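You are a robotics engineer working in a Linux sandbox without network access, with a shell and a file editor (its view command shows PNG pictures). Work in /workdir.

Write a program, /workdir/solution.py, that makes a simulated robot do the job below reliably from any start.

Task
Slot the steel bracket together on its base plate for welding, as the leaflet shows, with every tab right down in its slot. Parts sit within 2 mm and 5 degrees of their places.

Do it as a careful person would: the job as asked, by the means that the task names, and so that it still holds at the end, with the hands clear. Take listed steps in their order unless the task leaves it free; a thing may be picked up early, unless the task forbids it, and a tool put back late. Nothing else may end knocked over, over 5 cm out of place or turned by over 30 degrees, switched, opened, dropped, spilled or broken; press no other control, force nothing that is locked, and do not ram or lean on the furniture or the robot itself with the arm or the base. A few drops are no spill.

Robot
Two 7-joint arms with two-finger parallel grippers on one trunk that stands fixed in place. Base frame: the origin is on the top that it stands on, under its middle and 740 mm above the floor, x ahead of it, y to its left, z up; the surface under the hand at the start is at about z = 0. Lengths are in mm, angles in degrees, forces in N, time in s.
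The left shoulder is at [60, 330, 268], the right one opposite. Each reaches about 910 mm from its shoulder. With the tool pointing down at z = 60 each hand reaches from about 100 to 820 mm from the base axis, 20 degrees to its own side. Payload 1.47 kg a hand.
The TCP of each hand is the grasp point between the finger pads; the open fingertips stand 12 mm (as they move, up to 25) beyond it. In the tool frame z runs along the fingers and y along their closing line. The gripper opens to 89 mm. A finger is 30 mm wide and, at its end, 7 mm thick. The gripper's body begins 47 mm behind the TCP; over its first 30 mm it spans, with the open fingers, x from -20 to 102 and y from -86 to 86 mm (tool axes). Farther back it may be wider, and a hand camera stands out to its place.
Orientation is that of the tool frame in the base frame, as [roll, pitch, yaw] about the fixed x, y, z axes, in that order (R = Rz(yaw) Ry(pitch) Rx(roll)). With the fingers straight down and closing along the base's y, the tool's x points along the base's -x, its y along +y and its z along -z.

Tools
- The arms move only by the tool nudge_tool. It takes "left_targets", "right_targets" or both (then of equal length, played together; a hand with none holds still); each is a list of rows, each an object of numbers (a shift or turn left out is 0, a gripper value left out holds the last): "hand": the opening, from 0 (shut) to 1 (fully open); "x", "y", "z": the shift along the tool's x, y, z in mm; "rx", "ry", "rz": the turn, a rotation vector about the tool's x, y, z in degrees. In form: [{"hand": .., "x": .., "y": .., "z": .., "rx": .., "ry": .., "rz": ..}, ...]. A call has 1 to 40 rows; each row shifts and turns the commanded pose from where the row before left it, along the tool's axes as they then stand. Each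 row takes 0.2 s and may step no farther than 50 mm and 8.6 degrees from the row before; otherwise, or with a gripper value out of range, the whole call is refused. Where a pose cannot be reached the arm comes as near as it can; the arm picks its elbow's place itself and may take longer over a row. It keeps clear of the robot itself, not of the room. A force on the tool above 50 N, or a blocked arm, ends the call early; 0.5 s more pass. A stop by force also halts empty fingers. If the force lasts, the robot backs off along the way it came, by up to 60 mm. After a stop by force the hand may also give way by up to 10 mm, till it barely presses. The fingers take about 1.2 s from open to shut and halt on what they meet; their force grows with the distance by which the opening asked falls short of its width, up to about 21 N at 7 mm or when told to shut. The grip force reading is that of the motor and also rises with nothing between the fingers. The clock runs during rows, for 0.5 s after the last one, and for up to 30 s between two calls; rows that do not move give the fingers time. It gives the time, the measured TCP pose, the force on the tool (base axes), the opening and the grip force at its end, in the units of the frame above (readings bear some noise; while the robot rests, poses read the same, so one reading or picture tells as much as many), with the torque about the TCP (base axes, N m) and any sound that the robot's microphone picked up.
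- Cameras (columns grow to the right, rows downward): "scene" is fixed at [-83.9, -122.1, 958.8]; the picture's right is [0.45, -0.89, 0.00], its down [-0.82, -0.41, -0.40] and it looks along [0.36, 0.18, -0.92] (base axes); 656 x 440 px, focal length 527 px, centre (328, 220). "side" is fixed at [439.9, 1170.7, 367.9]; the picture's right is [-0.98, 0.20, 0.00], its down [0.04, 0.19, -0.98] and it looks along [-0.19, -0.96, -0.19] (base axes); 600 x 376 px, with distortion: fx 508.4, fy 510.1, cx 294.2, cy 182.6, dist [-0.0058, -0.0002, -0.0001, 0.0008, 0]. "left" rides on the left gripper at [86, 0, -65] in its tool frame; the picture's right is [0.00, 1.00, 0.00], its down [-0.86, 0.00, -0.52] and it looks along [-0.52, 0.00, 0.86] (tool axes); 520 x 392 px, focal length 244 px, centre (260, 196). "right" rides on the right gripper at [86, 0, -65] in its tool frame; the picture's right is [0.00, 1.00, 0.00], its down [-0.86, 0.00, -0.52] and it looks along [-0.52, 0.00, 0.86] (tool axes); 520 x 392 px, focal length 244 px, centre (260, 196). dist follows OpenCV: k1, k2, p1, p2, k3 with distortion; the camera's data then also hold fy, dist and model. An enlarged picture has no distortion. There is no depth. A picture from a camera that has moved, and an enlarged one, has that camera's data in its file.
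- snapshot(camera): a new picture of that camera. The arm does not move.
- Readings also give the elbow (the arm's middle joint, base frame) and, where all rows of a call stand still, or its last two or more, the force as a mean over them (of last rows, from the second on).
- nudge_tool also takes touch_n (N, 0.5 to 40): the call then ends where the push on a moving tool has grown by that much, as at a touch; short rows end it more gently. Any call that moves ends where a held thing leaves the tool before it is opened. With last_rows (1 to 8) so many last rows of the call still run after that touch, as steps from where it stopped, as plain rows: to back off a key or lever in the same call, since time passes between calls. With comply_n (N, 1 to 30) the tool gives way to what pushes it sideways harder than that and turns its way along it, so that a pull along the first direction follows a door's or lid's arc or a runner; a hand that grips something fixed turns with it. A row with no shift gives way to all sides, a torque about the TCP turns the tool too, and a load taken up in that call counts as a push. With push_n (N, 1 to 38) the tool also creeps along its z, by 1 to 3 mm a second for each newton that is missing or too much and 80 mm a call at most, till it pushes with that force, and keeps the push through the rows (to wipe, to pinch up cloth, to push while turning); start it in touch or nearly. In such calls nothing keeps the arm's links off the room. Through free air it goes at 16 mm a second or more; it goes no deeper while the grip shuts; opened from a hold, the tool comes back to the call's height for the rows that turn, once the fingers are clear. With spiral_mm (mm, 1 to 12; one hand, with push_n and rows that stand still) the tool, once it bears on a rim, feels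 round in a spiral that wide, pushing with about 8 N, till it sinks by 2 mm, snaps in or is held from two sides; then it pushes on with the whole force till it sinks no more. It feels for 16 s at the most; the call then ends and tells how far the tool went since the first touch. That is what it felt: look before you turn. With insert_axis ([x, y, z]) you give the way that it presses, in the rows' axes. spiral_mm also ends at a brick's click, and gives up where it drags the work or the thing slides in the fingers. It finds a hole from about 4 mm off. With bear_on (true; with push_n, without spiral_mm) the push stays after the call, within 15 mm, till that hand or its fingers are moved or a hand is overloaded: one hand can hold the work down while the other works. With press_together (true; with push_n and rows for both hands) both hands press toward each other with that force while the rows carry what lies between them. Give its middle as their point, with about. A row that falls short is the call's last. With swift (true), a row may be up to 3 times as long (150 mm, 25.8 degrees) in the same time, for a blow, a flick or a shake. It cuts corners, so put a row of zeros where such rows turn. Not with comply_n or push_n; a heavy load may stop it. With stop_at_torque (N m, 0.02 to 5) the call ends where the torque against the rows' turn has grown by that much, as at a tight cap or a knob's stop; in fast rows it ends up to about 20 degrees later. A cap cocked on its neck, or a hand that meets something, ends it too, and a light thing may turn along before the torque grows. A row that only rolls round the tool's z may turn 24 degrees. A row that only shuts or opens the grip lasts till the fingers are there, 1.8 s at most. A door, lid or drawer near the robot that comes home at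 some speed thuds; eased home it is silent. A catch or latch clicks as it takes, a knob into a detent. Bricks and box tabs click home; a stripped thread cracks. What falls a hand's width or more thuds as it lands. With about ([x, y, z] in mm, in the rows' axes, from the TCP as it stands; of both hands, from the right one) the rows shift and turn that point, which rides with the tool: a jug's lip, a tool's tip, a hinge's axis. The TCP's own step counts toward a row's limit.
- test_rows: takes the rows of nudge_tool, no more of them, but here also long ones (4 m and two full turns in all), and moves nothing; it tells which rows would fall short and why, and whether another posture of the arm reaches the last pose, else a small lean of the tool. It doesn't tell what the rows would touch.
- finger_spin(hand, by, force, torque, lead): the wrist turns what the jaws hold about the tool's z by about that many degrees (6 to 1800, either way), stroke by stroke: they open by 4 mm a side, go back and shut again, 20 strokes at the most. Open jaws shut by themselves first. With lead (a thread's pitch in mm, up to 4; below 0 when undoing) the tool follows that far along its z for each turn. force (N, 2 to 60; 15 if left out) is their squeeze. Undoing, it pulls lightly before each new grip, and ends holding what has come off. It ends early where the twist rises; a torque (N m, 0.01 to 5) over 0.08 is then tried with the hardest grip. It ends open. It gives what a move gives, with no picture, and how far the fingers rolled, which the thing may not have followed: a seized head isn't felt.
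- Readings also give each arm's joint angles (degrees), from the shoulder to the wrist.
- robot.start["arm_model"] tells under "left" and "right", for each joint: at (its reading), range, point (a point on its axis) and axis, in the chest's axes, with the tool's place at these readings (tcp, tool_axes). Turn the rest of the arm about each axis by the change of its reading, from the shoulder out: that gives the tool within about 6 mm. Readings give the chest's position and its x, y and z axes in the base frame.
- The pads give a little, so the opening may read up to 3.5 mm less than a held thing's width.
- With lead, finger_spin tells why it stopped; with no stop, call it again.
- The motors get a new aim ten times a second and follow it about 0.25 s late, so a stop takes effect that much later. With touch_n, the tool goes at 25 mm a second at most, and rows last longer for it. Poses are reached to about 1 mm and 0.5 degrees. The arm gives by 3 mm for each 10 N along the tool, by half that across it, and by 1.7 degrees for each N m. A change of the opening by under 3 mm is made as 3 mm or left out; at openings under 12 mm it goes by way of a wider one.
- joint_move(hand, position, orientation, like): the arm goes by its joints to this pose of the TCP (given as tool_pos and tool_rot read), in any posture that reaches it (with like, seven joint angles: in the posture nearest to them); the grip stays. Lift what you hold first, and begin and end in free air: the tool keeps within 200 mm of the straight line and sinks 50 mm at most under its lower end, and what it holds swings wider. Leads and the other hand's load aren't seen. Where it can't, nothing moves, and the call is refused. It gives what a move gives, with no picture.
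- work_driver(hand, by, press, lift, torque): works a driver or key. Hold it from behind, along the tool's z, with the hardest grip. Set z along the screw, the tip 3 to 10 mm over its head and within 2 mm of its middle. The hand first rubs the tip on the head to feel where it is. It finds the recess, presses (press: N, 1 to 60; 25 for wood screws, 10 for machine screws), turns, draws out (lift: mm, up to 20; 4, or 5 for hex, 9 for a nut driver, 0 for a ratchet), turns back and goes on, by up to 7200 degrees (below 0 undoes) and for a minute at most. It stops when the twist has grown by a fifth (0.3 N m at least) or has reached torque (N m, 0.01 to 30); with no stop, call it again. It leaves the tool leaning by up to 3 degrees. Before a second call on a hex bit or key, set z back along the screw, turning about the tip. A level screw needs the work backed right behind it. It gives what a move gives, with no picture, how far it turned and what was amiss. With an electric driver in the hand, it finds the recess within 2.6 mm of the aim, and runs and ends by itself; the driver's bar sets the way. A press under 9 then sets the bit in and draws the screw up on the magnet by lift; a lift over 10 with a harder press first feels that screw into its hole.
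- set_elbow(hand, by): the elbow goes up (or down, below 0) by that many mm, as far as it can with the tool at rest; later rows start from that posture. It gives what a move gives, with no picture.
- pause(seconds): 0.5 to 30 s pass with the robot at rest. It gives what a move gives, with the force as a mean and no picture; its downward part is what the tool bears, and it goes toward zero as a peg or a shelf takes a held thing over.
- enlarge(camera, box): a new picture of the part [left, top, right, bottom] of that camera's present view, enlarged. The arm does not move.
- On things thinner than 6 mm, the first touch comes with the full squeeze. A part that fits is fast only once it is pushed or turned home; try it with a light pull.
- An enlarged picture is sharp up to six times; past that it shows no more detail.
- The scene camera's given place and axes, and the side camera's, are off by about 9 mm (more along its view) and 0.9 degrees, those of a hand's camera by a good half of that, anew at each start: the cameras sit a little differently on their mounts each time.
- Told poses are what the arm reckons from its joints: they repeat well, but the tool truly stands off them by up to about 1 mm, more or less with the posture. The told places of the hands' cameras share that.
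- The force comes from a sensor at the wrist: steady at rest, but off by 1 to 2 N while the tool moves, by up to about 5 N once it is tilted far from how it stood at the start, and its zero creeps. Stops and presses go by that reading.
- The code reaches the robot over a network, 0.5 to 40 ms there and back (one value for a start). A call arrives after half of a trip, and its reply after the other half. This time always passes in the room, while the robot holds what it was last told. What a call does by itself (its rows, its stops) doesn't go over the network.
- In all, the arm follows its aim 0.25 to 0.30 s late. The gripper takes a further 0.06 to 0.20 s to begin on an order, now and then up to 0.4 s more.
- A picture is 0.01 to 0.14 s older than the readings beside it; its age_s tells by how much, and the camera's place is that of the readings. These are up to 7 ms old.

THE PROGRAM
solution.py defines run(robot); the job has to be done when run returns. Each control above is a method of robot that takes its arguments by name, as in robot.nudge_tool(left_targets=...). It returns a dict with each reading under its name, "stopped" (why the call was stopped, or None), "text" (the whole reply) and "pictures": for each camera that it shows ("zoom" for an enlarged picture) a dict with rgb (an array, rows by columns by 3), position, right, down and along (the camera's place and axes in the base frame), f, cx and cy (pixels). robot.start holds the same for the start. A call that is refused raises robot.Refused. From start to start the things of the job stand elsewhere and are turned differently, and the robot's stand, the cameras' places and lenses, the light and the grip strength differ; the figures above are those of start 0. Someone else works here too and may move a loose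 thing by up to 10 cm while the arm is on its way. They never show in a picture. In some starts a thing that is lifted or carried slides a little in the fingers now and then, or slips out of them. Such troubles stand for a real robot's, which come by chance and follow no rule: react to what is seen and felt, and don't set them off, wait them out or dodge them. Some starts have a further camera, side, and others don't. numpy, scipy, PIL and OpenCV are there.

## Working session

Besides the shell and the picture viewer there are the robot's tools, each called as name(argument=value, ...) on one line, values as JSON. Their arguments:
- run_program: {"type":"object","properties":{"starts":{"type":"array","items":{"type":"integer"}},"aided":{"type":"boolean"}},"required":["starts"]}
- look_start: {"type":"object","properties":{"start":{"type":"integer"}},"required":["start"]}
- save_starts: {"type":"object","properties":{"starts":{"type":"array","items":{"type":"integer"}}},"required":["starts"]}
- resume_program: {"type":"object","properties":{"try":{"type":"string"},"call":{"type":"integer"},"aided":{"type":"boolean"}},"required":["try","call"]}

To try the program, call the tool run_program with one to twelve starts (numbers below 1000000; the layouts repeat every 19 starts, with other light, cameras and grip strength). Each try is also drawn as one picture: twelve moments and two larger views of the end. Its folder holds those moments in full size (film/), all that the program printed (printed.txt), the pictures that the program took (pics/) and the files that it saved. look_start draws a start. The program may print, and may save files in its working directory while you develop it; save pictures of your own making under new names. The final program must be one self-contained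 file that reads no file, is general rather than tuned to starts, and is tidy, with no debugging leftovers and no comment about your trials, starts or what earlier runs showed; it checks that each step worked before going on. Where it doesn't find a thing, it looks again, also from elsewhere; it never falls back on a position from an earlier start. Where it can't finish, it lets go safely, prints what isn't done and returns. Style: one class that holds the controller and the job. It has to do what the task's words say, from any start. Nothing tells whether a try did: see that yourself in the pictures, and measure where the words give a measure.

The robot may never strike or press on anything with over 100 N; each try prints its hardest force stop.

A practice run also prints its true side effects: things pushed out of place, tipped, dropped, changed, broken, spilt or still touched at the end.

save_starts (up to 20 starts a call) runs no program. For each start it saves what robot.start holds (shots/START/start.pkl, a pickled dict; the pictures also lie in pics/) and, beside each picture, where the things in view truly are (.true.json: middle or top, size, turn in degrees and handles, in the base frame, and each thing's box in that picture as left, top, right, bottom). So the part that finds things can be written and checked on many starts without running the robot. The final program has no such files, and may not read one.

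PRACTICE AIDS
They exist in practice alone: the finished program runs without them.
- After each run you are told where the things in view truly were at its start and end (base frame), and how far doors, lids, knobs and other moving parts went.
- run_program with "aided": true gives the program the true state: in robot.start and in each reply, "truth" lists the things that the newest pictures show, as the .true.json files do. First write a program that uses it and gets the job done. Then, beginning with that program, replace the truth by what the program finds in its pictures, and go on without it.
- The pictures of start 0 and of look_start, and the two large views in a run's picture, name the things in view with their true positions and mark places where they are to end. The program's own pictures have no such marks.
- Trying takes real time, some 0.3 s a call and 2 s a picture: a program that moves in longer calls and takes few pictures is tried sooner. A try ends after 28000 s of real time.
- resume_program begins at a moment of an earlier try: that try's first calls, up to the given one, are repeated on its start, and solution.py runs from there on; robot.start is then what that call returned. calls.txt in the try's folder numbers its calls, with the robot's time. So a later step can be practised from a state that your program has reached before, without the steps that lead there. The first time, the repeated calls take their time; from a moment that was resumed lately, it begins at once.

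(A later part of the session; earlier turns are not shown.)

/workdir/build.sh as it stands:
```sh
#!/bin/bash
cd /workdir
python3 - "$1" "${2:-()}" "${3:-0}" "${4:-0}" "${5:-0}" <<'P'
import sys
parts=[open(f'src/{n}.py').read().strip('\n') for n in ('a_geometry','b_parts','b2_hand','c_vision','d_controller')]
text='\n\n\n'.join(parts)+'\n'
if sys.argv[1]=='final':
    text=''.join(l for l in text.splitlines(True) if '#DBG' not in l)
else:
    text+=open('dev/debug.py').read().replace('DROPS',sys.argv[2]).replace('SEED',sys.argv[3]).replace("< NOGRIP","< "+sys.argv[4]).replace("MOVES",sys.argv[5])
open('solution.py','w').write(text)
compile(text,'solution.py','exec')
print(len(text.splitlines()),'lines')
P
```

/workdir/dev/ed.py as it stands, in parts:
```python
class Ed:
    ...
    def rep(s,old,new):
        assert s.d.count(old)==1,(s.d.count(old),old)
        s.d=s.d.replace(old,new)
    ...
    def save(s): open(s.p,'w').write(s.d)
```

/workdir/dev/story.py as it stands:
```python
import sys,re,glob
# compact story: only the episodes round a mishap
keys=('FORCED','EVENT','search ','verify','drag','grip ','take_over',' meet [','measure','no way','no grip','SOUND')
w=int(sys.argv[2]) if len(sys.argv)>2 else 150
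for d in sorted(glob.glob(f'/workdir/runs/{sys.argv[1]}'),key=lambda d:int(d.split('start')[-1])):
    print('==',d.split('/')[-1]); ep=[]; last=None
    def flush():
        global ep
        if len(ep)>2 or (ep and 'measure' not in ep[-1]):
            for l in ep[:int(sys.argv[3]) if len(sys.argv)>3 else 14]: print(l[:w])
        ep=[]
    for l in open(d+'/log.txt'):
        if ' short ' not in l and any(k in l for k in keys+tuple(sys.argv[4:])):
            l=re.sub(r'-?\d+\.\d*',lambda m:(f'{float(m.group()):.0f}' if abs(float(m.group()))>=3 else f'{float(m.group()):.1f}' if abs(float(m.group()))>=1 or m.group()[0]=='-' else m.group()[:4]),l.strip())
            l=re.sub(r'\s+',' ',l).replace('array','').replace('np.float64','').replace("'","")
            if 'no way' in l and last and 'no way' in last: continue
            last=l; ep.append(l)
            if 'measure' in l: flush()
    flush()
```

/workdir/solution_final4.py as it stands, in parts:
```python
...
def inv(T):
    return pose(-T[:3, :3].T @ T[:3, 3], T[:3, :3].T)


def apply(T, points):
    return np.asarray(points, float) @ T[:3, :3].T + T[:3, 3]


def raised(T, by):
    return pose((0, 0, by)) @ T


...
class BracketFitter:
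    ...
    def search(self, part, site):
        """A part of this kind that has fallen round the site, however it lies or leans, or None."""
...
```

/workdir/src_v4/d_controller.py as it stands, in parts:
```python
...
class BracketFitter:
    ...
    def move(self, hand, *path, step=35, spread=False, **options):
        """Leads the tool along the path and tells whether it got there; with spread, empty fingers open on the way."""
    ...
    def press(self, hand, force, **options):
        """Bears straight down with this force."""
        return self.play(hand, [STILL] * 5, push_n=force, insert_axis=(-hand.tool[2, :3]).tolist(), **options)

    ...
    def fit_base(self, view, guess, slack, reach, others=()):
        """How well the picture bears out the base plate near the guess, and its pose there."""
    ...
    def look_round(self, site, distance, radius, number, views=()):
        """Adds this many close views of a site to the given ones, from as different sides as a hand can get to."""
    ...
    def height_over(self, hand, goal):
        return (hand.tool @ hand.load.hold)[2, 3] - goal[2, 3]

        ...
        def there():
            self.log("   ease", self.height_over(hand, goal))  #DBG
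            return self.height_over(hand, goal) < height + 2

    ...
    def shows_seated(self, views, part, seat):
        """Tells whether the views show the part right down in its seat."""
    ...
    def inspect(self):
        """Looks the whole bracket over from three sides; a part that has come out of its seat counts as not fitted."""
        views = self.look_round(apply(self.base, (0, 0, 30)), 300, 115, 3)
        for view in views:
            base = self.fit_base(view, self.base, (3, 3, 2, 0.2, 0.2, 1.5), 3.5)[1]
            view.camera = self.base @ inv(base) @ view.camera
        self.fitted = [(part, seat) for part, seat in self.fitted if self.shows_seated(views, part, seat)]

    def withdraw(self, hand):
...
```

```bash
cd /workdir && python3 - <<'P'
for r in ('041_start81','042_start81'):
    a=[l.split() for l in open(f'runs/{r}/calls.txt')]
    out=[]
    for p,x in zip(a[128:],a[129:]):
        k=x[3][0]
        out.append(f"{float(x[1])-float(p[1]):.0f}" if k=='n' else k.upper()+(x[0] if int(x[0])%10<2 else ''))
    print(r,' '.join(out))
P
grep "grip \(left\|right\)\|measure" runs/042_start81/log.txt | cut -c1-70 | head -16
```

```text
041_start81 1 4 E 2 3 T 1 9 T 9 1 E141 E 4 E E 5 1 E E 1 4 1 E E 1 2 2 14 2 2 5 E E T 9 1 T 4 E T170 2 2 E 1 4 E 2 3 T 1 9 T 8 1 E E 6 E E 1 1 3 2 2 5 E E T 4 T200 8 2 E T 2 2 E 1 4 E210 2 3 T 1 8 T 9 1 E E220 6 E E 1 1 1 1 3 2 2 5 E E T 8 1 T 4 E T240 2 2 E 1 5 E 2 3 T 1 14 T 8 2 E E 3 E E 1 2 2 2 4 E E T 9 2 T270 5 E T T T T T T T T280 T281 T T T T T T T T T290 T291 T T T T T T T T T300 T301 T T 6 2 E 1 6 E 2 4 T 1 17 T 8 2 E E 3 E321 E 1 1 1 1 2 2 2 3 E331 E T 5 T 9 1 E T 4 E341 T 3 E T 4
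042_start81 4 E131 2 3 T 1 8 T 9 1 E140 E141 4 E E 1 1 1 5 1 E150 E151 1 1 1 1 4 1 E E 1 1 1 1 3 2 2 4 E E T170 4 T 9 2 E T 2 2 E 1 4 E 2 3 T 1 7 T 8 1 E191 E 6 E E 1 1 1 1 2 2 2 5 E E T 5 T 8 2 E211 T 2 2 E 1 4 E 2 3 T221 1 9 T 9 1 E E 6 E230 E231 1 3 2 2 5 E E T 4 T241 9 2 E T 2 2 E 1 5 E251 2 3 T 1 14 T 8 2 E260 E261 3 E E 1 1 1 1 2 2 2 4 E E T 9 2 T 5 E280 T281 T T T T T T T T T290 T291 T T T T T T T T T300 T301 T T T T T T T T T310 T311 5 2 E 1 6 E 2 4 T320 1 17 T 9 2 E E 3 E E330 1 1 1 1 2 2 2 3 E E340 T341 5 T 9 1 E T 4 E T350 3 E T 4
130 grip left [ 310.24  264.89   73.47  180.      0.   -179.85] tips [
185 measure [19, 20] long web 0.67 [-0.76 -0.64 -0.44 -0.39 -0.09 -0.1
200 grip right [ 333.05  -64.53   68.47 -180.      0.   -179.86] tips 
280 measure [30, 31] cross rib 0.75 [ 0.22  0.19 -0.42  0.29 -0.    0.
295 grip left [ 333.07  315.28   68.47  180.      0.   -179.85] tips [
368 measure [43, 44] cross rib 0.74 [-0.28 -0.23 -0.44 -0.22 -0.2  -0.
383 grip right [ 333.08 -114.57   52.47  180.      0.   -179.99] tips 
439 measure [52, 53] end plate 0.76 [-0.03 -0.23 -0.18  0.06  0.19  0.
454 grip left [ 333.19  365.23   52.47 -180.      0.   -179.54] tips [
509 measure [61, 62] end plate 0.71 [-0.39 -0.2  -0.12 -0.34 -0.1   0.
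523 grip right [ 349.58 -203.9    25.61  180.      0.    179.67] tips 
582 measure [70, 71] top plate 0.73 [ 0.58  0.08 -0.23  0.01  0.02  0.
598 grip right [ 100.04 -184.24   36.82  180.     15.     60.23] tips 
665 measure [79, 80] round boss 0.82 [ 0.35 -0.8   0.05 -0.14  0.04  0
688 measure [81, 82, 83] long web 0.64 [ 0.49 -0.47 -0.71 -0.33  0.1  
688 measure [81, 82, 83] cross rib 0.66 [-0.03  0.02 -0.93 -0.12 -0.35
```

```bash
cd /workdir && sed -n 147,162p runs/041_start81/calls.txt | tr '\n' ';'; cat > solution.py <<'P'
def run(robot):
    s = robot.start
    print(s["stopped"], "|", s["text"][:900])
P
grep -v short runs/042_start81/log.txt | awk '$1>=246 && $1<=281' | cut -c1-330 | sed -e 's/E \[[^]]*\] \[[^]]*\]//' -e "s/'insert_axis': \[[^]]*\]//" | tail -14
```

```text
147 340.6 s nudge_tool;148 340.6 s enlarge;149 340.7 s enlarge;150 342.0 s nudge_tool;151 345.5 s nudge_tool;152 346.7 s nudge_tool;153 346.7 s enlarge;154 346.8 s enlarge;155 348.0 s nudge_tool;156 349.5 s nudge_tool;157 351.0 s nudge_tool;158 365.5 s nudge_tool;159 367.1 s nudge_tool;160 369.2 s nudge_tool;161 374.2 s nudge_tool;162 374.2 s enlarge;249    play right 3 {'touch_n': 5} [ 369.6   87.    95.3 -179.9    0.4  168.6] [-0.25 -0.45 -2.49] 6.00  None
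250    play right 3 {'touch_n': 5} [ 369.8   88.1   96.6 -179.8    0.   169.1] [-0.56 -0.33 -2.34] 6.00  None
252    play right 16 {'touch_n': 5} [ 370.2   87.6   91.1 -179.8    0.   169.1] [-0.4 -0.5 -2.7] 6.00  stopped in row 7 (right hand): the force on the tool changed by as much as was asked; the commanded pose now lies on the row's line, as far along as the tool got
252    ease 27.23
254    play right 5 {'push_n': 7, } [ 369.4   87.7   78.4 -179.8    0.   169.1] [ 0.01 -0.82 -2.06] 6.00  None
254    ease 14.53
272    play right 5 {'push_n': 10, , 'spiral_mm': 2} [ 369.9   88.3   63.1 -179.3    0.   169.2] [-1.92 -3.38  5.15] 6.00  None
272    ease -0.77
273    play right 5 {'push_n': 10, } [ 369.9   88.2   63.1 -179.4    0.   169.1] [-3.46 -6.86  7.75] 6.00  None
275    play right 4 {} [ 369.6   88.1   63.1 -179.4    0.   169. ] [-0.62 -0.34 -0.32] 16.10  None
280    play right 12 {'touch_n': 6} [ 369.4   90.   146.3 -179.6    0.1  169. ] [-0.51 -0.18 -0.12] 16.10  None
280    base 30 0.83 [352.88 116.74  10.    -0.12   0.08  78.52] (0, array([-0.11,  0.73,  0.  ]), -0.5, 0)
280    base 31 0.91 [353.13 115.38  10.49  -0.07   0.04  78.62] (0, array([ 0.14, -0.62,  0.49]), -0.4, 0)
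280 measure [30, 31] cross rib 0.75 [ 0.22  0.19 -0.42  0.29 -0.    0.29] (0, array([-0.37,  0.3 ,  0.12]), -0.2, 0)
```

resume_program(try="041_start81", call=158)

```text
start 81: the program ran to its end; ended at 366 s after 0 calls; force stops 1, the hardest at 50 N; side effects: sb rib0 is still touched; picture: runs/043_start81/film.png
truly, at the start (base frame, mm): slotted base plate middle [353.0, 116.0, 5.0], turned -101.0 degrees; long web middle [310.0, 265.0, 40.0], turned 0.0 degrees; cross rib middle [310.0, 315.0, 44.0], turned 0.0 degrees; end plate middle [310.0, 365.0, 29.0], turned 0.0 degrees; cross rib middle [310.0, -65.0, 44.0], turned 0.0 degrees; end plate middle [310.0, -115.0, 29.0], turned 0.0 degrees; top plate middle [350.0, -204.0, 16.0], turned 0.0 degrees; round boss middle [99.0, -185.0, 15.0], turned 159.0 degrees; leaflet middle [581.0, 95.0, 133.0], turned -93.0 degrees; parts bin middle [650.0, -370.0, 35.0], turned -87.0 degrees; arc screen middle [830.0, 100.0, 194.0], turned 0.0 degrees; parts bin middle [650.0, 570.0, 35.0], turned -93.0 degrees
truly, at the end (base frame, mm): slotted base plate middle [352.0, 117.0, 5.0], turned -101.0 degrees; long web middle [352.0, 117.0, 35.0], turned 79.0 degrees; cross rib middle [356.0, 141.0, 39.0], turned -11.0 degrees; end plate middle [310.0, 365.0, 29.0], turned 0.0 degrees; cross rib middle [347.0, 92.0, 39.0], turned -11.0 degrees; end plate middle [310.0, -115.0, 29.0], turned 0.0 degrees; top plate middle [350.0, -204.0, 16.0], turned 0.0 degrees; round boss middle [99.0, -185.0, 15.0], turned 159.0 degrees; leaflet middle [581.0, 95.0, 133.0], turned -93.0 degrees
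stopped in row 5 (left hand): the force on the tool passed its limit at 50 N (the readings are from after the stop); the commanded pose is now the measured one | time: 365.5
left_tool_pos: [381.3, 136.6, 51.9]
left_tool_rot: [-179.4, 6.7, 169.3]
left_contact_force: [-0.2, 0.2, -1.4]
left_mean force: [-1.14, 1.81, 6.92]
left_ft_torque: [-0.06, -0.08, 0.0]
left_grip_width: 6.0
left_finger_force: 24.8
left_joint angles: [113.0, -2.1, -82.8, 153.9, -11.1, 20.2, -150.4]
left_elbow: [109.8, 314.1, 561.0]
right_tool_pos: [329.8, -51.9, 267.0]
right_tool_rot: [179.8, 27.9, -105.0]
right_contact_force: [0.6, -0.1, 0.9]
right_mean force: [0.81, 0.14, 1.03]
right_ft_torque: [-0.04, 0.13, 0.04]
right_grip_width: 88.8
right_finger_force: 0.1
right_joint angles: [-8.2, -43.7, 37.6, 145.9, 54.1, 62.4, 106.8]
right_elbow: [-106.1, -273.9, 508.2]
left joints allow a turn about the tool's z of: [60.0, -360.0]
the left tool went since the first touch: [1.1, 2.0, -20.0]
chest position: [-0.0, -0.0, 267.9]
chest axes: [[1.0, 0.0, 0.0], [0.0, 1.0, 0.0], [0.0, 0.0, 1.0
```

```bash
cd /workdir && cp solution_final4.py solution.py; grep -n "off_seat" src/*.py; grep -n "def ease_down" -A17 src/d_controller.py
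```

```text
src/b_parts.py:76:def off_seat(part, seat, T):
src/d_controller.py:748:        return bool(np.all(np.less(off_seat(part, self.base @ seat, T), (2, 1.5, 3))))
700:    def ease_down(self, hand, goal, height, spiral):
701-        """Lowers the held part to this height over a pose, feeling for the slots; tells whether it got there."""
702-        def there():
703-            self.log("   ease", self.height_over(hand, goal))  #DBG
704-            return self.height_over(hand, goal) < height + 2
705-
706-        self.move(hand, raised(hand.tool, height - self.height_over(hand, goal)), step=1.5, touch_n=5)
707-        if there():
708-            return True
709-        self.press(hand, 7)
710-        if there():
711-            return True
712-        self.press(hand, 10, spiral_mm=spiral)
713-        return there()
714-
715-    def carry(self, hand, seat):
716-        """Brings the held part over a seat; gives the seat as the part is turned for it, or None."""
717-        turns = sorted((seat @ turn for turn in turns_of(hand.load.part)),
```

```bash
cd /workdir && python3 - <<'P'
import glob,re,collections
C=collections.Counter(); ex=[]
for p in sorted(glob.glob('runs/0[2-4]*/log.txt')):
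    if int(p[5:8])<24: continue
    L=[l for l in open(p) if ' play ' in l or ' ease ' in l]
    for i,l in enumerate(L):
        if 'spiral_mm' in l and i>=3 and ' ease ' in L[i-1] and ' ease ' in L[i-3] and i+1<len(L) and ' ease ' in L[i+1]:
            a,b,c=(float(x.split()[-1]) for x in (L[i-3],L[i-1],L[i+1]))
            k=('sank' if a-b>4 else 'stuck','then sank' if b-c>2 else 'then stuck'); C[k]+=1
            ex.append((p[5:-8],round(a),round(b),round(c)))
    C['runs']+=1; C['press7']+=sum("'push_n': 7" in l for l in L)
print(C); print(ex)
P
```

```text
Counter({'press7': 73, 'runs': 48, ('stuck', 'then sank'): 23, ('sank', 'then sank'): 11, ('stuck', 'then stuck'): 4})
[('025_start17', 8, 8, 1), ('025_start18', 8, 8, -1), ('025_start18', 9, 9, 0), ('025_start20', 7, 5, 0), ('025_start6', 28, 18, 0), ('027_start0', 28, 15, -1), ('027_start0', 8, 8, -1), ('027_start11', 9, 4, -1), ('027_start11', 9, 9, 0), ('027_start15', 9, 8, 0), ('027_start15', 7, 7, -1), ('027_start2', 8, 8, 0), ('027_start3', 28, 18, 0), ('029_start26', 17, 17, 16), ('029_start26', 6, 6, 5), ('029_start26', 10, 10, 8), ('029_start26', 4, 3, 1), ('031_start1011', 8, 8, -1), ('031_start1011', 7, 7, 0), ('031_start1011', 6, 6, 0), ('032_start1004', 8, 8, -1), ('032_start1008', 7, 5, -1), ('032_start1008', 7, 4, 0), ('032_start1008', 8, 8, 0), ('032_start1009', 28, 16, 0), ('034_start42', 28, 16, -1), ('034_start42', 8, 7, 0), ('035_start1003', 8, 5, 0), ('035_start1003', 28, 19, 8), ('035_start1005', 17, 4, -1), ('035_start42', 7, 6, 4), ('035_start42', 28, 15, 0), ('035_start42', 4, 3, -1), ('035_start42', 6, 6, 3), ('036_start1002', 28, 18, -1), ('036_start1006', 8, 7, 0), ('042_start75', 8, 5, 0), ('042_start81', 27, 15, -1)]
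```

```bash
cd /workdir && python3 - <<'P'
import sys; sys.path.insert(0,'dev')
from ed import Ed
e=Ed('src/d_controller.py')
e.rep('''        def there():
            self.log("   ease", self.height_over(hand, goal))  #DBG
            return self.height_over(hand, goal) < height + 2

        self.move(hand, raised(hand.tool, height - self.height_over(hand, goal)), step=1.5, touch_n=5)
        if there():
            return True
        self.press(hand, 7)
        if there():
            return True
        self.press(hand, 10, spiral_mm=spiral)
        return there()
''','''        def to_go():
            return self.height_over(hand, goal) - height

        def lower():
            self.move(hand, raised(hand.tool, -to_go()), step=1.5, touch_n=5)
            self.log("   ease", self.height_over(hand, goal))  #DBG

        lower()
        for force, feeling in ((7, {}), (10, {"spiral_mm": spiral})):
            before = to_go()
            if before < 2:
                break
            self.press(hand, force, **feeling)
            self.log("   ease", self.height_over(hand, goal))  #DBG
            if 2 <= to_go() < before - 4:
                lower()
        return to_go() < 2
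''')
e.rep('''        """Looks the whole bracket over from three sides; a part that has come out of its seat counts as not fitted."""
        views = self.look_round(apply(self.base, (0, 0, 30)), 300, 115, 3)
        for view in views:
            base = self.fit_base(view, self.base, (3, 3, 2, 0.2, 0.2, 1.5), 3.5)[1]
            view.camera = self.base @ inv(base) @ view.camera
        self.fitted = [(part, seat) for part, seat in self.fitted if self.shows_seated(views, part, seat)]
''','''        """Looks the bracket over, from further sides if in doubt; a part out of its seat counts as not fitted."""
        views = []
        for _ in range(2):
            views = self.look_round(apply(self.base, (0, 0, 30)), 300, 115, 3, views)
            for view in views[-3:]:
                base = self.fit_base(view, self.base, (3, 3, 2, 0.2, 0.2, 1.5), 3.5)[1]
                view.camera = self.base @ inv(base) @ view.camera
            seated = [(part, seat) for part, seat in self.fitted if self.shows_seated(views, part, seat)]
            if len(seated) == len(self.fitted):
                return
        self.fitted = seated
''')
e.save()
P
grep -n "def fit_base" -A14 src/d_controller.py | head -20; ./build.sh dev
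```

```text
217:    def fit_base(self, view, guess, slack, reach, others=()):
218-        """How well the picture bears out the base plate near the guess, and its pose there."""
219-        def around(T):
220-            return [*others, *((part, T @ seat) for part, seat in self.fitted)]
221-
222-        if self.base is not None and abs(wrap(yaw_of(guess) - yaw_of(self.base))) > 90:
223-            guess = guess @ posed(yaw=180)
224-        T = fit([view], BASE, guess, slack, reach, around(guess), BASE.cover)
225-        return support([view], BASE, T, around(T), BASE.cover), T
226-
227-    def search_base(self, view, enough=0.78):
228-        """The pose of the base plate in a picture, or None; a camera off its place shows it higher or lower."""
229-        found = [(0, None)]
230-        for off in (0, 9, -9, 18, -18):
231-            found += [self.fit_base(view, T, (4, 4, 4, 1, 1, 2), 4)
1683 lines
```

run_program(starts=[75,81,1009], aided=true)

```text
start 75: the program ran to its end; ended at 986 s after 661 calls; force stops 0; side effects: none; picture: runs/044_start75/film.png
truly, at the start (base frame, mm): slotted base plate middle [224.0, 32.0, 5.0], turned 148.0 degrees; long web middle [260.0, 215.0, 40.0], turned 0.0 degrees; cross rib middle [260.0, 265.0, 44.0], turned 0.0 degrees; end plate middle [260.0, 315.0, 29.0], turned 0.0 degrees; cross rib middle [260.0, -115.0, 44.0], turned 0.0 degrees; end plate middle [260.0, -165.0, 29.0], turned 0.0 degrees; top plate middle [300.0, -250.0, 16.0], turned 0.0 degrees; round boss middle [434.0, -122.0, 15.0], turned 9.0 degrees; leaflet middle [514.0, 134.0, 133.0], turned -93.0 degrees; arc screen middle [780.0, 50.0, 194.0], turned 0.0 degrees
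truly, at the end (base frame, mm): slotted base plate middle [224.0, 32.0, 5.0], turned 148.0 degrees; long web middle [224.0, 32.0, 35.0], turned -31.0 degrees; cross rib middle [203.0, 46.0, 39.0], turned 58.0 degrees; end plate middle [161.0, 71.0, 24.0], turned 58.0 degrees; cross rib middle [245.0, 19.0, 39.0], turned -122.0 degrees; end plate middle [287.0, -6.0, 24.0], turned -122.0 degrees; top plate middle [224.0, 32.0, 74.0], turned -32.0 degrees; round boss middle [224.0, 32.0, 86.0], turned -4.0 degrees; parts bin middle [600.0, -420.0, 35.0], turned -87.0 degrees; parts bin middle [600.0, 520.0, 35.0], turned -93.0 degrees; leaflet middle [514.0, 134.0, 133.0], turned -93.0 degrees
The bracket is fitted up, every part right down.

start 81: the program ran to its end; ended at 687 s after 362 calls; force stops 0; side effects: none; picture: runs/044_start81/film.png
truly, at the start (base frame, mm): slotted base plate middle [353.0, 116.0, 5.0], turned -101.0 degrees; long web middle [310.0, 265.0, 40.0], turned 0.0 degrees; cross rib middle [310.0, 315.0, 44.0], turned 0.0 degrees; end plate middle [310.0, 365.0, 29.0], turned 0.0 degrees; cross rib middle [310.0, -65.0, 44.0], turned 0.0 degrees; end plate middle [310.0, -115.0, 29.0], turned 0.0 degrees; top plate middle [350.0, -204.0, 16.0], turned 0.0 degrees; round boss middle [99.0, -185.0, 15.0], turned 159.0 degrees; leaflet middle [581.0, 95.0, 133.0], turned -93.0 degrees; parts bin middle [650.0, -370.0, 35.0], turned -87.0 degrees; arc screen middle [830.0, 100.0, 194.0], turned 0.0 degrees; parts bin middle [650.0, 570.0, 35.0], turned -93.0 degrees
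truly, at the end (base frame, mm): slotted base plate middle [353.0, 116.0, 5.0], turned -101.0 degrees; long web middle [353.0, 116.0, 35.0], turned 78.0 degrees; cross rib middle [358.0, 140.0, 39.0], turned -12.0 degrees; end plate middle [368.0, 188.0, 24.0], turned -11.0 degrees; cross rib middle [348.0, 91.0, 39.0], turned -11.0 degrees; end plate middle [338.0, 44.0, 24.0], turned -11.0 degrees; top plate middle [353.0, 116.0, 74.0], turned -101.0 degrees; round boss middle [353.0, 117.0, 86.0], turned -107.0 degrees
The bracket is fitted up, every part right down.

start 1009: the program ran to its end; ended at 683 s after 326 calls; force stops 0; side effects: none; picture: runs/044_start1009/film.png
truly, at the start (base frame, mm): slotted base plate middle [284.0, 95.0, 5.0], turned -91.0 degrees; long web middle [310.0, 265.0, 40.0], turned 0.0 degrees; cross rib middle [310.0, 315.0, 44.0], turned 0.0 degrees; end plate middle [310.0, 365.0, 29.0], turned 0.0 degrees; cross rib middle [310.0, -65.0, 44.0], turned 0.0 degrees; end plate middle [310.0, -115.0, 29.0], turned 0.0 degrees; top plate middle [357.0, -196.0, 16.0], turned -1.0 degrees; round boss middle [121.0, 74.0, 15.0], turned 91.0 degrees; leaflet middle [589.0, 35.0, 133.0], turned -87.0 degrees
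truly, at the end (base frame, mm): slotted base plate middle [284.0, 94.0, 5.0], turned -91.0 degrees; long web middle [284.0, 95.0, 35.0], turned 90.0 degrees; cross rib middle [284.0, 119.0, 39.0], turned -1.0 degrees; end plate middle [285.0, 168.0, 24.0], turned -1.0 degrees; cross rib middle [283.0, 69.0, 39.0], turned 0.0 degrees; end plate middle [283.0, 21.0, 24.0], turned -1.0 degrees; top plate middle [284.0, 95.0, 74.0], turned -91.0 degrees; round boss middle [284.0, 95.0, 86.0], turned 15.0 degrees
The bracket is fitted up, every part right down.
```

```bash
cd /workdir && python3 dev/story.py '044_start75' 140 45; for r in 81 1009 75; do grep " ease " runs/044_start$r/log.txt | awk '{printf "%.0f ", $3}'; echo; done; tail -30 runs/044_start75/log.txt | grep measure | cut -c1-100
```

```text
== 044_start75
450 grip left [ 282 315 52 180 0. -180] tips [23 -0.0 13] 6 24 True cost 0.55 beyond 0
473 SOUND heard thud
473 play left 16 {touch_n: 5} [ 211 168 142 180 0.5 -142] [ 0.3 -0.8 -0.1] 0.00 E [ 8 527 485] [ 69 -52 -23 169 -21 62 -77] stopped in row 9
475 EVENT (cross rib, [203, 45, 39], 58, 0) (end plate, [198, 166, 23], 35, 0)
504 search 60 3 end plate 0.58 [198 166 9 -0.1 0.02 35] [193 154 15 ] (0, ([ 0.33, 0.52, -0.5]), 0.1, 0)
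530 verify 63 3 end plate 0.72 [198 166 9 -0.1 0.19 35] [198 167 23] (0, ([ 0.18, 0.38, -0.3]), 0.3, 0)
530 grip left [ 218 180 54 -180 -0.2 -145] tips [24 -0.0 20] 6 24 True cost 1.5 beyond 0
587 measure [72, 73] end plate 0.71 [-0.0 -0.0 -0.1 -0.3 0.44 -0.1] (0, ([-0.6, 0.06, -0.3]), 0.4, 0)
667 grip right [ 435 -122 35 -180 0. -150] tips [0. 0. 3] 32 44 True cost 0.66 beyond 0
794 search 89 3 round boss 0.88 [ 435 -123 7 -1.8 1.0 -0.3] [ 435 -122 15 ] (0, ([ 0.03, -0.6, -0.6]), -10, 0)
818 verify 92 3 round boss 0.75 [ 436 -123 6 -0.3 -0.3 0.45] [ 435 -123 14] (1, ([ 0.45, -0.6, -1.4]), -10, 0)
818 grip right [ 435 -122 34 -180 0.14 -150] tips [0. 0. 3] 32 44 True cost 0.67 beyond 0
875 search 98 3 round boss 0.76 [ 407 -208 7 -0.1 -0.6 1.1] [ 436 -123 15 ] (1, ([ 0.56, -0.6, -1.1 ]), -8, 0)
893 verify 101 3 round boss 0.82 [ 407 -207 7 0.3 -0.1 -2.0] [ 407 -208 14 ] (1, ([ 0.66, -0.3, -1.3]), -11, 0)
893 grip right [ 407 -207 34 180 0.3 -122] tips [0. 0. 3] 32 44 True cost 3 beyond 33
958 measure [110, 111] round boss 0.90 [-0.2 0.61 0.62 -0.4 0.29 -0.0] (1, ([ 0.38, -0.8, -0.4]), -28, 0)
0 33 27 14 -0 32 13 -0 0 1 7 1 1 
0 35 28 19 12 -0 32 12 -0 -0 0 1 2 
-0 34 12 8 7 -1 35 13 -0 0 7 0 1 2 1 
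958 measure [110, 111] round boss 0.90 [-0.2   0.61  0.62 -0.42  0.29 -0.01] (1, array([ 0.38, -0.85
980 measure [112, 113, 114] long web 0.67 [-0.28 -0.44 -0.27 -0.46  1.14  0.  ] (0, array([0.42, 0.1
980 measure [112, 113, 114] cross rib 0.67 [-0.14  0.06 -0.44  0.26 -0.18 -0.51] (0, array([ 0.86, -
980 measure [112, 113, 114] cross rib 0.59 [-0.3   0.26 -1.38  0.31 -0.69 -0.14] (1, array([ 0.64, -
980 measure [112, 113, 114] end plate 0.69 [ 0.01 -0.32 -0.05 -0.31 -0.21 -0.5 ] (1, array([ 0.31, -
980 measure [112, 113, 114] end plate 0.69 [ 0.98  0.96 -0.02  1.19 -1.22  0.5 ] (1, array([ 0.67, -
980 measure [112, 113, 114] top plate 0.71 [ 0.12  0.36 -0.08 -0.09  0.35 -0.14] (0, array([ 0.26, -
980 measure [112, 113, 114] round boss 0.90 [-0.4   0.77  0.06  0.38  0.68  0.04] (1, array([ 0.48, 
```

```bash
cd /workdir && awk '$1>=660 && $1<=900' runs/044_start75/log.txt | grep -v "   base\| short" | sed -e 's/E \[[^]]*\] \[[^]]*\]//' | cut -c1-150 | head -50; awk '$1>=660 && $1<=900' runs/044_start75/log.txt | grep -c short; sed -n '/def awkwardness/,/def bring/p' src/d_controller.py | grep -v '#DBG'
```

```text
664    play left 38 {} [ 300.6  450.2  300.1 -179.9   -0.1  179.8] [ 0.25 -0.89 -0.13] 88.80  None
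667    play right 12 {} [ 370.1 -103.2  203.3  179.9  -25.1 -179.7] [0.03 0.25 0.22] 88.40  None
667 confirm 83 round boss 0.91 [ 434.83 -122.      7.      0.      0.     -0.25] (1, array([ 0.83,  0.  , -0.85]), -9.2, 0)
667    ways 11712
667 grip right [ 434.83 -122.     34.55 -180.      0.   -150.25] tips [0. 0. 3.] 32 44 True cost 0.66 beyond 0
673    play right 11 {} [ 433.8 -122.6  124.6  179.9   -0.1 -150.1] [0.23 0.55 0.27] 88.40  None
675    play right 4 {} [ 433.8 -122.6  124.4  179.9   -0.1 -150.1] [-0.07  0.41  0.5 ] 44.00  None
675 confirm 84 round boss 0.92 [ 434.6  -122.57    7.      0.      0.     -0.14] (1, array([ 0.6 , -0.57, -0.85]), -9.1, 0)
676    play right 3 {} [ 435.1 -122.7  125.2  179.9    0.  -150.1] [-0.13  0.32  0.43] 44.00  None
681    play right 22 {'touch_n': 6} [ 435.  -123.    33.7  179.9   -0.1 -150.2] [-0.1   0.32  0.48] 44.00  None
681 confirm 85 round boss 0.86 [ 434.78 -122.42    7.      0.      0.      0.  ] (1, array([ 0.78, -0.42, -0.85]), -9.0, 0)
683    play right 4 {} [ 435.1 -123.1   33.6 -179.6   -0.1 -150.2] [-0.22  0.25  0.51] 31.40  None
687    play right 15 {} [ 435.9 -123.3  131.4 -179.7   -0.1 -150.2] [-0.34  0.39 -0.88] 31.40  None
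688    play right 3 {'touch_n': 20} [ 435.7 -123.3  131.3 -179.7   -0.2 -150.2] [-0.16  0.4  -1.01] 31.40  None
699    play right 17 {'touch_n': 5} [ 224.7   32.1  130.5 -179.8   -0.1  148.2] [ 0.03  0.4  -0.98] 31.40  None
708    play left 42 {} [ 224.3  225.9  267.1 -179.9   28.    90. ] [ 0.5 -1.9 -0.3] 88.80  None
709    play left 42 {} [ 224.3  225.9  267.2 -179.9   28.    90. ] [ 0.51 -1.9  -0.29] 88.80  None
709 sight 86 round boss held 0.72 [ 0.09  0.02  1.67 -0.06  1.56  0.  ] (1, array([-0.43,  0.14,  1.72]), 20.2, 0) 2 gap 0.79
709 place failed [ 224.8   32.1  130.5 -179.8   -0.1  148.2]
713    play right 13 {'touch_n': 20} [ 225.7   32.9  170.2 -179.8   -0.1  148.2] [-0.04  0.27 -1.  ] 31.40  None
722    play left 42 {} [300.1 449.9 300.1 179.9  -0.1 180. ] [ 0.6 -1.3 -0.5] 88.80  None
723    play left 42 {} [ 300.   449.8  300.1  179.8   -0.1 -179.9] [ 0.62 -1.32 -0.42] 88.80  None
724    play right 3 {'touch_n': 20} [ 225.7   32.8  170.2 -179.8   -0.1  148.2] [-0.13  0.3  -1.11] 31.40  None
736    play right 17 {'touch_n': 5} [ 434.5 -122.4  129.3  180.    -1.5 -150. ] [-0.37  0.37 -1.08] 31.40  None
740    play right 18 {'touch_n': 5} [ 435.5 -121.8   52.4 -180.    -1.6 -150. ] [-0.23  0.42 -0.96] 31.40  None
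743    play right 16 {'touch_n': 5} [ 435.5 -122.2   33.7  180.    -1.5 -150. ] [0.1 0.7 0.4] 31.40  stopped in row 15 (right hand): the force on the 
743    ease 1.78
745    play right 4 {} [ 435.5 -122.2   33.7  180.    -1.5 -150. ] [-0.13  0.44  0.47] 42.20  None
750    play right 15 {'touch_n': 6} [ 436.7 -121.7  149.5  180.    -1.5 -150. ] [-0.17  0.36  0.29] 42.20  None
754    play right 17 {} [ 299.4 -450.2  300.4  179.9    0.   179.7] [-0.36  0.07  0.27] 88.80  None
754 joint_move right [ 299.4 -450.2  300.4  179.9    0.   179.7] [-127.    72.9  139.   136.   -40.9  106.7 -155.1] [280, -450, 340]
759 joint_moved right [ 280.4 -450.1  340.1 -179.9   -0.1  179.9] [  58.   -75.1  -35.8  130.2  -38.9  115.7 -151.6]
761    play right 6 {} [ 299.5 -449.8  299.8 -180.     0.  -179.9] [0.07 0.41 0.28] 88.80  None
764    play left 17 {} [239.8  32.2 242.6 179.8 -24.9 180. ] [ 0.59 -1.87 -0.27] 88.80  None
764 search_base 88 0.59 [223.53  32.21  10.54  -0.56  -0.13 148.47] -18
778    play left 17 {} [ 299.5  450.7  298.5 -179.8   -0.2 -180. ] [ 0.62 -0.67 -0.15] 88.80  None
782    play right 15 {} [ 442.1 -128.2  199.   179.8  -22.8  152.9] [0.2  0.79 0.07] 88.80  None
788    play right 26 {} [ 362.7 -120.   190.8 -179.9   -0.9    3.1] [-0.01  0.62  0.37] 88.80  None
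794    play right 31 {} [ 387.9 -152.7  190.7 -179.9   -1.2 -147.1] [-0.27  0.58  0.47] 88.80  None
794 search 89 3 round boss 0.88 [ 434.9  -122.86    7.31   -1.79    1.02   -0.26] [ 434.78 -122.42   15.  ] (0, array([ 0.03, -0.64, -0.55]), -10.3, 0
808    play right 13 {} [ 433.5 -127.3  174.2  179.8  -23.2  164.2] [0.01 0.54 0.15] 88.80  None
814    play right 26 {} [ 358.1 -112.1  168.6  179.7   -1.1   14.1] [-0.15  0.46  0.42] 88.80  None
818    play right 16 {} [ 424.1  -81.1  169.4 -180.    -1.1  103.9] [-0.26  0.49  0.35] 88.80  None
818 verify 92 3 round boss 0.75 [ 435.5  -122.61    6.41   -0.32   -0.35    0.45] [ 435.03 -122.64   14.45] (1, array([ 0.45, -0.57, -1.44]), -9.5, 0)
818    ways 11520
818 grip right [ 435.33 -122.46   33.96 -179.55    0.14 -149.55] tips [0. 0. 3.] 32 44 True cost 0.67 beyond 0
828    play right 18 {} [ 435.  -121.1  124.6 -179.4    0.3 -149.7] [0.07 0.48 0.11] 88.80  None
830    play right 4 {} [ 435.  -121.2  124.5 -179.4    0.3 -149.7] [-0.29  0.4   0.43] 44.40  None
830 confirm 95 round boss 0.79 [ 435.48 -122.04    6.99    0.07   -0.24    0.77] (0, array([ 0.45, -0.05, -0.86]), -9.2, 0)
831    play right 3 {} [ 434.8 -122.3  125.3  179.9    0.2 -149.2] [-0.23  0.49  0.51] 44.40  None
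192
    def awkwardness(self, hand, tool):
        """How badly a tool pose suits the arm and the room round the work."""
        camera_x = apply(tool, (100, 0, 0))[0]
        return (abs(self.heading(hand, tool) - 180 - hand.side * 30) / 90
                + max(130 - camera_x, camera_x - 420, 0) / 30)

    def risk(self, tool, width, opening, things):
        """How near a hand that comes in this wide open and shuts on that width gets to anything else."""
        points = np.r_[swept(tool, opening, WAY_IN), swept(tool, width, (2,))]
        gap = min(points[:, 2].min(), gap_to_things(things, points[points[:, 2] < 110]))
        cells = np.clip((points[:, 1::-1] - MAPPED[2::-2]) // MAP_CELL, 0, np.array(self.heights.shape) - 1)
        into = np.max(self.heights[tuple(cells.astype(int).T)] - points[:, 2])
        return np.inf if gap < 1.3 else max(4 - gap, 0) / 2 + np.clip(into / 10, 0, 4)

    def ways_to_take(self, item):
        """The ways to take hold of a loose part, the best first: hand, grip, opening and the part's turn."""
        part, things, queue = item.part, self.things(), []
        for grip, turn in product(grips_of(part.name), turns_of(part)):
            tool = item.T @ turn @ grip.tool
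            if lean_of(tool) < 62 and apply(tool, (0, 0, tip_length(grip.width)))[2] > -0.7:
                balked = sum(alike(tried, tool, 12) for tried in self.balked)
                cost = grip.cost + (lean_of(tool) / 25) ** 2 + 3 * (not grip.fits) + 3 * balked
                for hand in self.hands:
                    if hand.side * tool[1, 3] > -150:
                        dear = self.awkwardness(hand, tool) + max(-hand.side * tool[1, 3], 0) / 40
                        heappush(queue, (cost + dear, len(queue), hand, grip, None, turn))
        while queue:
            cost, number, hand, grip, opening, turn = heappop(queue)
            if opening is None:
                tool = item.T @ turn @ grip.tool
                risk, opening = min((self.risk(tool, grip.width, grip.width + room, things) + dear, grip.width + room)
                                    for room, dear in ((12 + 6 * (grip.width < 10), 0), (7, 1)))
                if risk < np.inf:
                    heappush(queue, (cost + risk, number, hand, grip, opening, turn))
            elif grip.fits or any(takeovers(part, grip.tool, grip.width)):
                yield hand, grip, opening, turn

    def come_to(self, item):
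        """Brings a hand over a loose part in the best way that is in reach, and gives that way, or None."""
        beyond = []
        for hand, grip, opening, turn in self.ways_to_take(item):
            tool = item.T @ turn @ grip.tool
            if not any(hand is other and alike(tried, tool, 14) for other, tried in beyond):
                self.park(self.other(hand))
                hover, *onward = self.approach(tool)
                way = self.plan(hand, hover, onward)
                if way is not None and self.move(hand, *way):
                    return hand, grip, opening, turn
                beyond.append((hand, tool))
        return None

    def approach(self, tool):
        """The poses that lead along the fingers from the height of travel down to a grip."""
        near = backed(tool, 30)
        hover = backed(near, np.clip((TRAVEL + 20 - near[2, 3]) / -tool[2, 2], 15, 80))
        return hover, near, tool

    def grasp(self, hand, part, T, grip):
        """Shuts the fingers on the part at T; tells whether they hold it."""
        self.set_opening(hand, 0)
        if abs(hand.opening - grip.width + 0.5) > 3:
            return False
        x, _, z, _, pitch, _ = untwist(inv(hand.tool) @ T @ grip.tool)
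        hold = twist([x, 0, z, 0, pitch, 0]) @ inv(grip.tool)
        hand.load = SimpleNamespace(**vars(grip), part=part, hold=hold, source=T, clearness=None)
        return True

    def pick(self, item):
        """Lifts a loose part; gives the hand that holds it, or None."""
        way = self.come_to(item)
        if way is None:
            self.drag(item)
            return None
        hand, grip, opening, turn = way
        self.set_opening(hand, opening)
        if not self.confirm(hand, item):
            return None
        hover, near, at = self.approach(item.T @ turn @ grip.tool)
        self.balked.append(at)
        if self.move(hand, hover) and self.move(hand, near, at, step=5, touch_n=6):
            self.confirm(hand, item)
            if self.grasp(hand, item.part, item.T @ turn, grip):
                self.balked = []
                lowest = apply(item.T, item.part.points)[:, 2].min()
                self.move(hand, raised(hand.tool, max(TRAVEL - 8 - lowest, 25)), step=8)
                return hand
            self.set_opening(hand, opening)
        self.move(hand, backed(hand.tool, 15), hover, step=8)
        return None

    def ways_out(self, item):
        """The level shifts by which a loose part can slide, those that bring it into the open first."""
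        def openness(shift):
            shadow = apply(item.T, item.part.points) * (1, 1, 0) + shift + (0, 0, 2)
            astray = np.linalg.norm(np.maximum(np.abs(shadow.mean(0)[:2] - (290, 0)) - (90, 250), 0))
            return gap_to_things(things, shadow) + np.linalg.norm(shift) / 10 - astray / 2

        things = self.things()
        shifts = [apply(posed(yaw=bearing), (length, 0, 0)) for bearing in range(0, 360, 20) for length in (25, 50, 75)]
        return sorted((shift for shift in shifts if not any(
            overlaps(item.part, pose(share * shift) @ item.T, things, 0.02) for share in np.linspace(0.15, 1, 6))),
            key=openness, reverse=True)

    def drag(self, item):
        """Draws a part that cannot be taken where it lies into the open, with the shut fingertips pressed on it."""
        part, things, shifts, options = item.part, self.things(), self.ways_out(item)[:5], []
        hand, points = self.nearer(item.T[:3, 3]), apply(item.T, part.points)
        for along in (0, -0.4, 0.4):
            spot = apply(item.T, part.middle + (along * part.radius, 0, 0))
            spot[2] = np.max(points[np.linalg.norm(points[:, :2] - spot[:2], axis=1) < 16, 2], initial=spot[2] + 3)
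            for (rank, shift), yaw, lean in product(enumerate(shifts), range(0, 360, 30), (0, -20)):
                tool = backed(posed(spot, 180, lean, yaw), tip_length(0))
                risk = sum(self.risk(pose(share * shift) @ tool, 0, 0, things) for share in (0, 0.5, 1))
                cost = risk + rank / 2 + abs(along) + abs(lean) / 10 + self.awkwardness(hand, tool)
                options += [(cost, tool, shift)] if risk < np.inf else []
        self.park(self.other(hand))
        for _, tool, shift in sorted(options, key=first_of):
            hover, near, at = self.approach(tool)
            way = self.plan(hand, hover, [at, pose(shift) @ at])
            if way is not None and self.move(hand, *way):
                self.set_opening(hand, 0)
                self.move(hand, near, backed(at, -6), step=4, touch_n=3)
                self.move(hand, pose(shift) @ hand.tool, step=3, push_n=6)
                self.move(hand, backed(hand.tool, 15), pose(shift) @ hover, step=8)
                return

    def let_go(self, hand):
        width, hand.load = hand.load.width, None
        self.set_opening(hand, width + 10)
        clear = backed(hand.tool, 35)
        self.move(hand, clear, raised(clear, max(TRAVEL + 45 - clear[2, 3], 0)), step=10, touch_n=6)

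    def bring(self, hand, there):
```

```bash
cd /workdir && awk '$1>=830 && $1<=960' runs/044_start75/log.txt | grep -v "   base\| short" | sed -e 's/E \[[^]]*\] \[[^]]*\]//' | cut -c1-140 | grep -v "88.80  None" | head -24; grep -h "round boss held" runs/0[34]*/log.txt | awk '{print $NF}' | python3 -c "
import sys,numpy as np
g=np.array([float(x) for x in sys.stdin if x.strip().replace('.','').replace('-','').isdigit()]); print(len(g),np.percentile(g,[0,3,10,50,90]))"; grep -n "BOSS" src/b2_hand.py src/b_parts.py | cut -c1-170;  grep -n "^def grips_of" -A42 src/b2_hand.py | cut -d- -f2-
```

```text
830    play right 4 {} [ 435.  -121.2  124.5 -179.4    0.3 -149.7] [-0.29  0.4   0.43] 44.40  None
830 confirm 95 round boss 0.79 [ 435.48 -122.04    6.99    0.07   -0.24    0.77] (0, array([ 0.45, -0.05, -0.86]), -9.2, 0)
831    play right 3 {} [ 434.8 -122.3  125.3  179.9    0.2 -149.2] [-0.23  0.49  0.51] 44.40  None
836    play right 22 {'touch_n': 6} [ 435.1 -122.2   34.1  179.9    0.2 -149.2] [-0.2   0.37  0.44] 44.40  None
836 confirm 96 round boss 0.03 [ 435.33 -123.35    6.42   -0.29   -0.4     1.38] (88, array([29.28, 83.68, -1.43]), -7.6, 0)
839    play right 4 {} [ 435.1 -122.2   34.1  179.9    0.2 -149.2] [-0.24  0.39  0.51] 0.00  None
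841    play right 4 {} [ 435.1 -122.2   34.   179.9    0.2 -149.2] [-0.24  0.4   0.52] 44.00  None
844    play right 14 {} [ 435.2 -122.2  124.8 -179.7    0.  -149.2] [-0.49  0.58  0.39] 44.00  None
852 search_base 97 0.59 [223.43  32.36  10.5   -0.51  -0.29 148.41] -18
875 search 98 3 round boss 0.76 [ 406.63 -207.58    6.75   -0.12   -0.57    1.12] [ 435.5  -122.61   15.  ] (1, array([ 0.56, -0.57, -1.1 ])
893 verify 101 3 round boss 0.82 [ 406.68 -207.23    6.59    0.3    -0.08   -1.98] [ 406.56 -207.57   13.9 ] (1, array([ 0.66, -0.27, -1.26]
893    ways 5760
893 grip right [ 406.63 -207.37   34.14  179.92    0.3  -121.98] tips [0. 0. 3.] 32 44 True cost 3.02 beyond 33
904    play right 4 {} [ 406.2 -207.4  125.1  179.8    0.4 -122.1] [-0.36  0.48  0.54] 44.00  None
904 confirm 104 round boss 0.82 [ 406.66 -207.23    6.36    0.17   -0.15   -2.65] (1, array([ 0.64, -0.25, -1.49]), -11.6, 0)
906    play right 3 {} [ 405.9 -208.5  125.1 -179.7    0.6 -122.6] [-0.2   0.49  0.4 ] 44.00  None
910    play right 21 {'touch_n': 6} [ 407.4 -207.2   33.5  179.9   -0.1 -122.6] [-0.31  0.55  0.45] 44.00  None
910 confirm 105 round boss 0.86 [ 406.49 -207.08    6.99    0.57   -0.32   -0.13] (0, array([ 0.45, -0.15, -0.86]), -9.1, 0)
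912    play right 4 {} [ 407.4 -207.1   33.5  179.9   -0.1 -122.6] [-0.37  0.57  0.66] 31.10  None
916    play right 15 {} [ 407.6 -206.4  130.9  179.9   -0.1 -122.7] [-0.22  0.36 -1.  ] 31.10  None
918    play right 3 {'touch_n': 20} [ 407.5 -206.3  130.9  179.9   -0.1 -122.7] [-0.17  0.46 -1.07] 31.10  None
933    play right 23 {'touch_n': 5} [ 224.2   32.   130.1 -180.    -0.8 -136.6] [ 0.1   0.43 -0.91] 31.10  None
941 sight 106 round boss held 0.83 [-0.09 -0.09  0.55  0.    0.52  0.  ] (0, array([ 0.48, -0.47,  0.3 ]), 48.4, 1) 2 gap 1.94
944    play right 6 {'touch_n': 5} [ 224.8   32.5  115.1 -180.    -1.5 -136.6] [-0.18  0.49 -0.99] 31.10  None
27 [0.     0.6162 1.362  2.45   7.146 ]
src/b2_hand.py:54:    fits = tool[2, 2] < -0.85 and abs(tool[1, 1]) > 0.99 and (part is BOSS or apply(inv(tool), part.middle)[0] > -3)
src/b_parts.py:48:BOSS = model("round boss", [prism([circle(0, 0, 32, 72), circle(0, 0, 12.6)], 0, 21.3),
src/b_parts.py:52:PARTS = (WEB, RIB, END, TOP, BOSS)
src/b_parts.py:73:    return [posed(yaw=yaw) for yaw in range(0, 360, step if part is BOSS else 180)]
src/b_parts.py:79:    return np.linalg.norm(miss[:2]), abs(miss[2]), np.linalg.norm(miss[3:5] if part is BOSS else miss[3:])
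87:def grips_of(name):
    """All grips on a part, the usual one first."""
    part = next(part for part in PARTS if part.name == name)
    usual = make_grip(part, posed((part.grip[0], 0, part.grip[1]), roll=180), part.pinches[0].width, 0)
    grips = [grip for faces in part.pinches for grip in grips_by(part, faces)
             if gap_to_things([(part, pose())], swept(grip.tool, grip.width + 4)) > 1.5]
    return [usual, *sorted(grips, key=lambda grip: grip.cost)]


def takeovers(part, tool, width):
    """Grips by which the other hand can take over, and then fit, a part that is held with this tool pose."""
    shut, leaving = swept(tool, width), swept(tool, width + 10, WAY_IN[::2])
    for grip, turn in product([grip for grip in grips_of(part.name) if grip.fits], turns_of(part, 90)):
        taker = turn @ grip.tool
        if (gap_to_hand(taker, grip.width, shut) > 3 and gap_to_hand(taker, grip.width, leaving) > 3
                and gap_to_hand(tool, width, swept(taker, grip.width + 12, WAY_IN[::2])) > 3):
            yield turn, grip
```

```bash
cd /workdir && sed -n 1,56p src/b_parts.py | tail -28; sed -n 44,60p src/b2_hand.py; grep -h " held " runs/03[3-9]*/log.txt runs/04*/log.txt | grep gap | python3 -c "
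import sys,re,collections,numpy as np
G=collections.defaultdict(list)
for l in sys.stdin: G[re.search(r'sight \d+ (.*) held',l).group(1)].append(float(l.split()[-1]))
for k,g in G.items(): print(k,len(g),np.percentile(g,[0,3,10,50,90]).round(1))"
```

```text
    rest=14.8, cover=11, turn_step=3, weight=3.5, grip=(0, 34), stages=(8.5,), seats=[posed()],
    pinches=[pinch((0, 0, 30), 6, (140, 60), 180), *on_edge((0, 0, 30), 60, 72)])
RIB = model("cross rib", [prism([mirrored(
    [(3.4, 30.5), (3.4, 1.5), (4.9, 0)] + tab(32, 20) + [(50, 0), (50, 12), (27, 60), (10, 60), (10, 66), (8.5, 67.5)]
)], -3, 3, upright=True)],
    rest=14.8, cover=11, turn_step=4, weight=2.3, grip=(-23, 29), stages=(60, 29.5, 8.5),
    seats=[posed((a * 25, 0, 0), yaw=90) for a in (-1, 1)],
    pinches=[pinch((0, 0, 30), 6, (100, 60), 180), *on_edge((0, 0, 33.75), 67.5, 22),
             *on_edge((-26, 0, 25.75), 68.5, 22), *on_edge((26, 0, 25.75), 68.5, 22)])
END = model("end plate", [prism([mirrored(tab(19, 14) + [(32, 0), (32, 28), (24, 36)])], -3, 3, True, 1.0)],
            rest=14.8, cover=11, turn_step=4, weight=1.0, grip=(-23, 13), stages=(8.5,),
            seats=[posed((a * 74, 0, 0), yaw=90) for a in (-1, 1)],
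            pinches=[pinch((0, 0, 18), 6, (64, 36), 180), *on_edge((-19, 0, 13.75), 44.5, 12),
                     *on_edge((19, 0, 13.75), 44.5, 12),
                     *(pinch((0, 0, 14), 64, (28, 6), 45, -90, p) for p in (-90, 90))])
TOP = model("top plate", [prism(
    [box(0, 0, 92, 56), box(-25, 0, SLOT, 20.7), box(25, 0, SLOT, 20.7), circle(0, 0, 18.7)], 0, 8)],
    rest=12.0, cover=2, turn_step=3, weight=2.9, grip=(0, -8), stages=(7.5,), seats=[posed((0, 0, 60))],
    pinches=[pinch((0, 0, 4), 56, (92, 8), 45), *(pinch((0, 0, 4), 8, (92, 56), 90, -90, p) for p in (0, 180))])
BOSS = model("round boss", [prism([circle(0, 0, 32, 72), circle(0, 0, 12.6)], 0, 21.3),
                            prism([circle(0, 0, 18), circle(0, 0, 12)], -7, 0)],
             rest=7.0, cover=2, turn_step=180, weight=1.3, grip=(0, 3), stages=(7,), seats=[posed((0, 0, 68))],
             pinches=[pinch((0, 0, 10.6), 32, (1, 21), 180)])
PARTS = (WEB, RIB, END, TOP, BOSS)


def clamps(length):
    return [prism([box(side * (length / 2 + 7.5), 0, 15, 22)], 0, 3, spacing=2.0) for side in (-1, 1)]


def gap_to_hand(tool, opening, points):
    points = apply(inv(tool), points)
    return min((points @ planes[:, :3].T + planes[:, 3]).max(1).min() for planes in hand_shape(opening)[1])


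def make_grip(part, tips, width, cost, pads=(0, 0, -12)):
    """A grip: the tool's pose in the part's frame, where the pads bear, and whether it does for fitting the part."""
    tool = tips @ pose((0, 0, -tip_length(width)))
    fits = tool[2, 2] < -0.85 and abs(tool[1, 1]) > 0.99 and (part is BOSS or apply(inv(tool), part.middle)[0] > -3)
    if fits:
        earlier = PARTS[:[p.name for p in PARTS].index(part.name) + 1]
        work = [(BASE, pose())] + [(p, seat) for p in earlier for seat in p.seats if seat is not part.seats[0]]
        fits = gap_to_things(work, swept(part.seats[0] @ tool, width + 10)) > 2.5
        cost += lean_of(tool) / 25
    return SimpleNamespace(tool=tool, width=width, cost=cost, fits=fits, pads=inv(tool) @ tips @ pose(pads))
long web 24 [32.9 32.9 33.1 33.8 34.9]
cross rib 99 [0.  0.  4.  4.6 5.4]
end plate 55 [0.  0.  1.  4.7 5.3]
top plate 24 [6.  6.4 6.7 7.1 7.4]
round boss 27 [0.  0.6 1.4 2.4 7.1]
```

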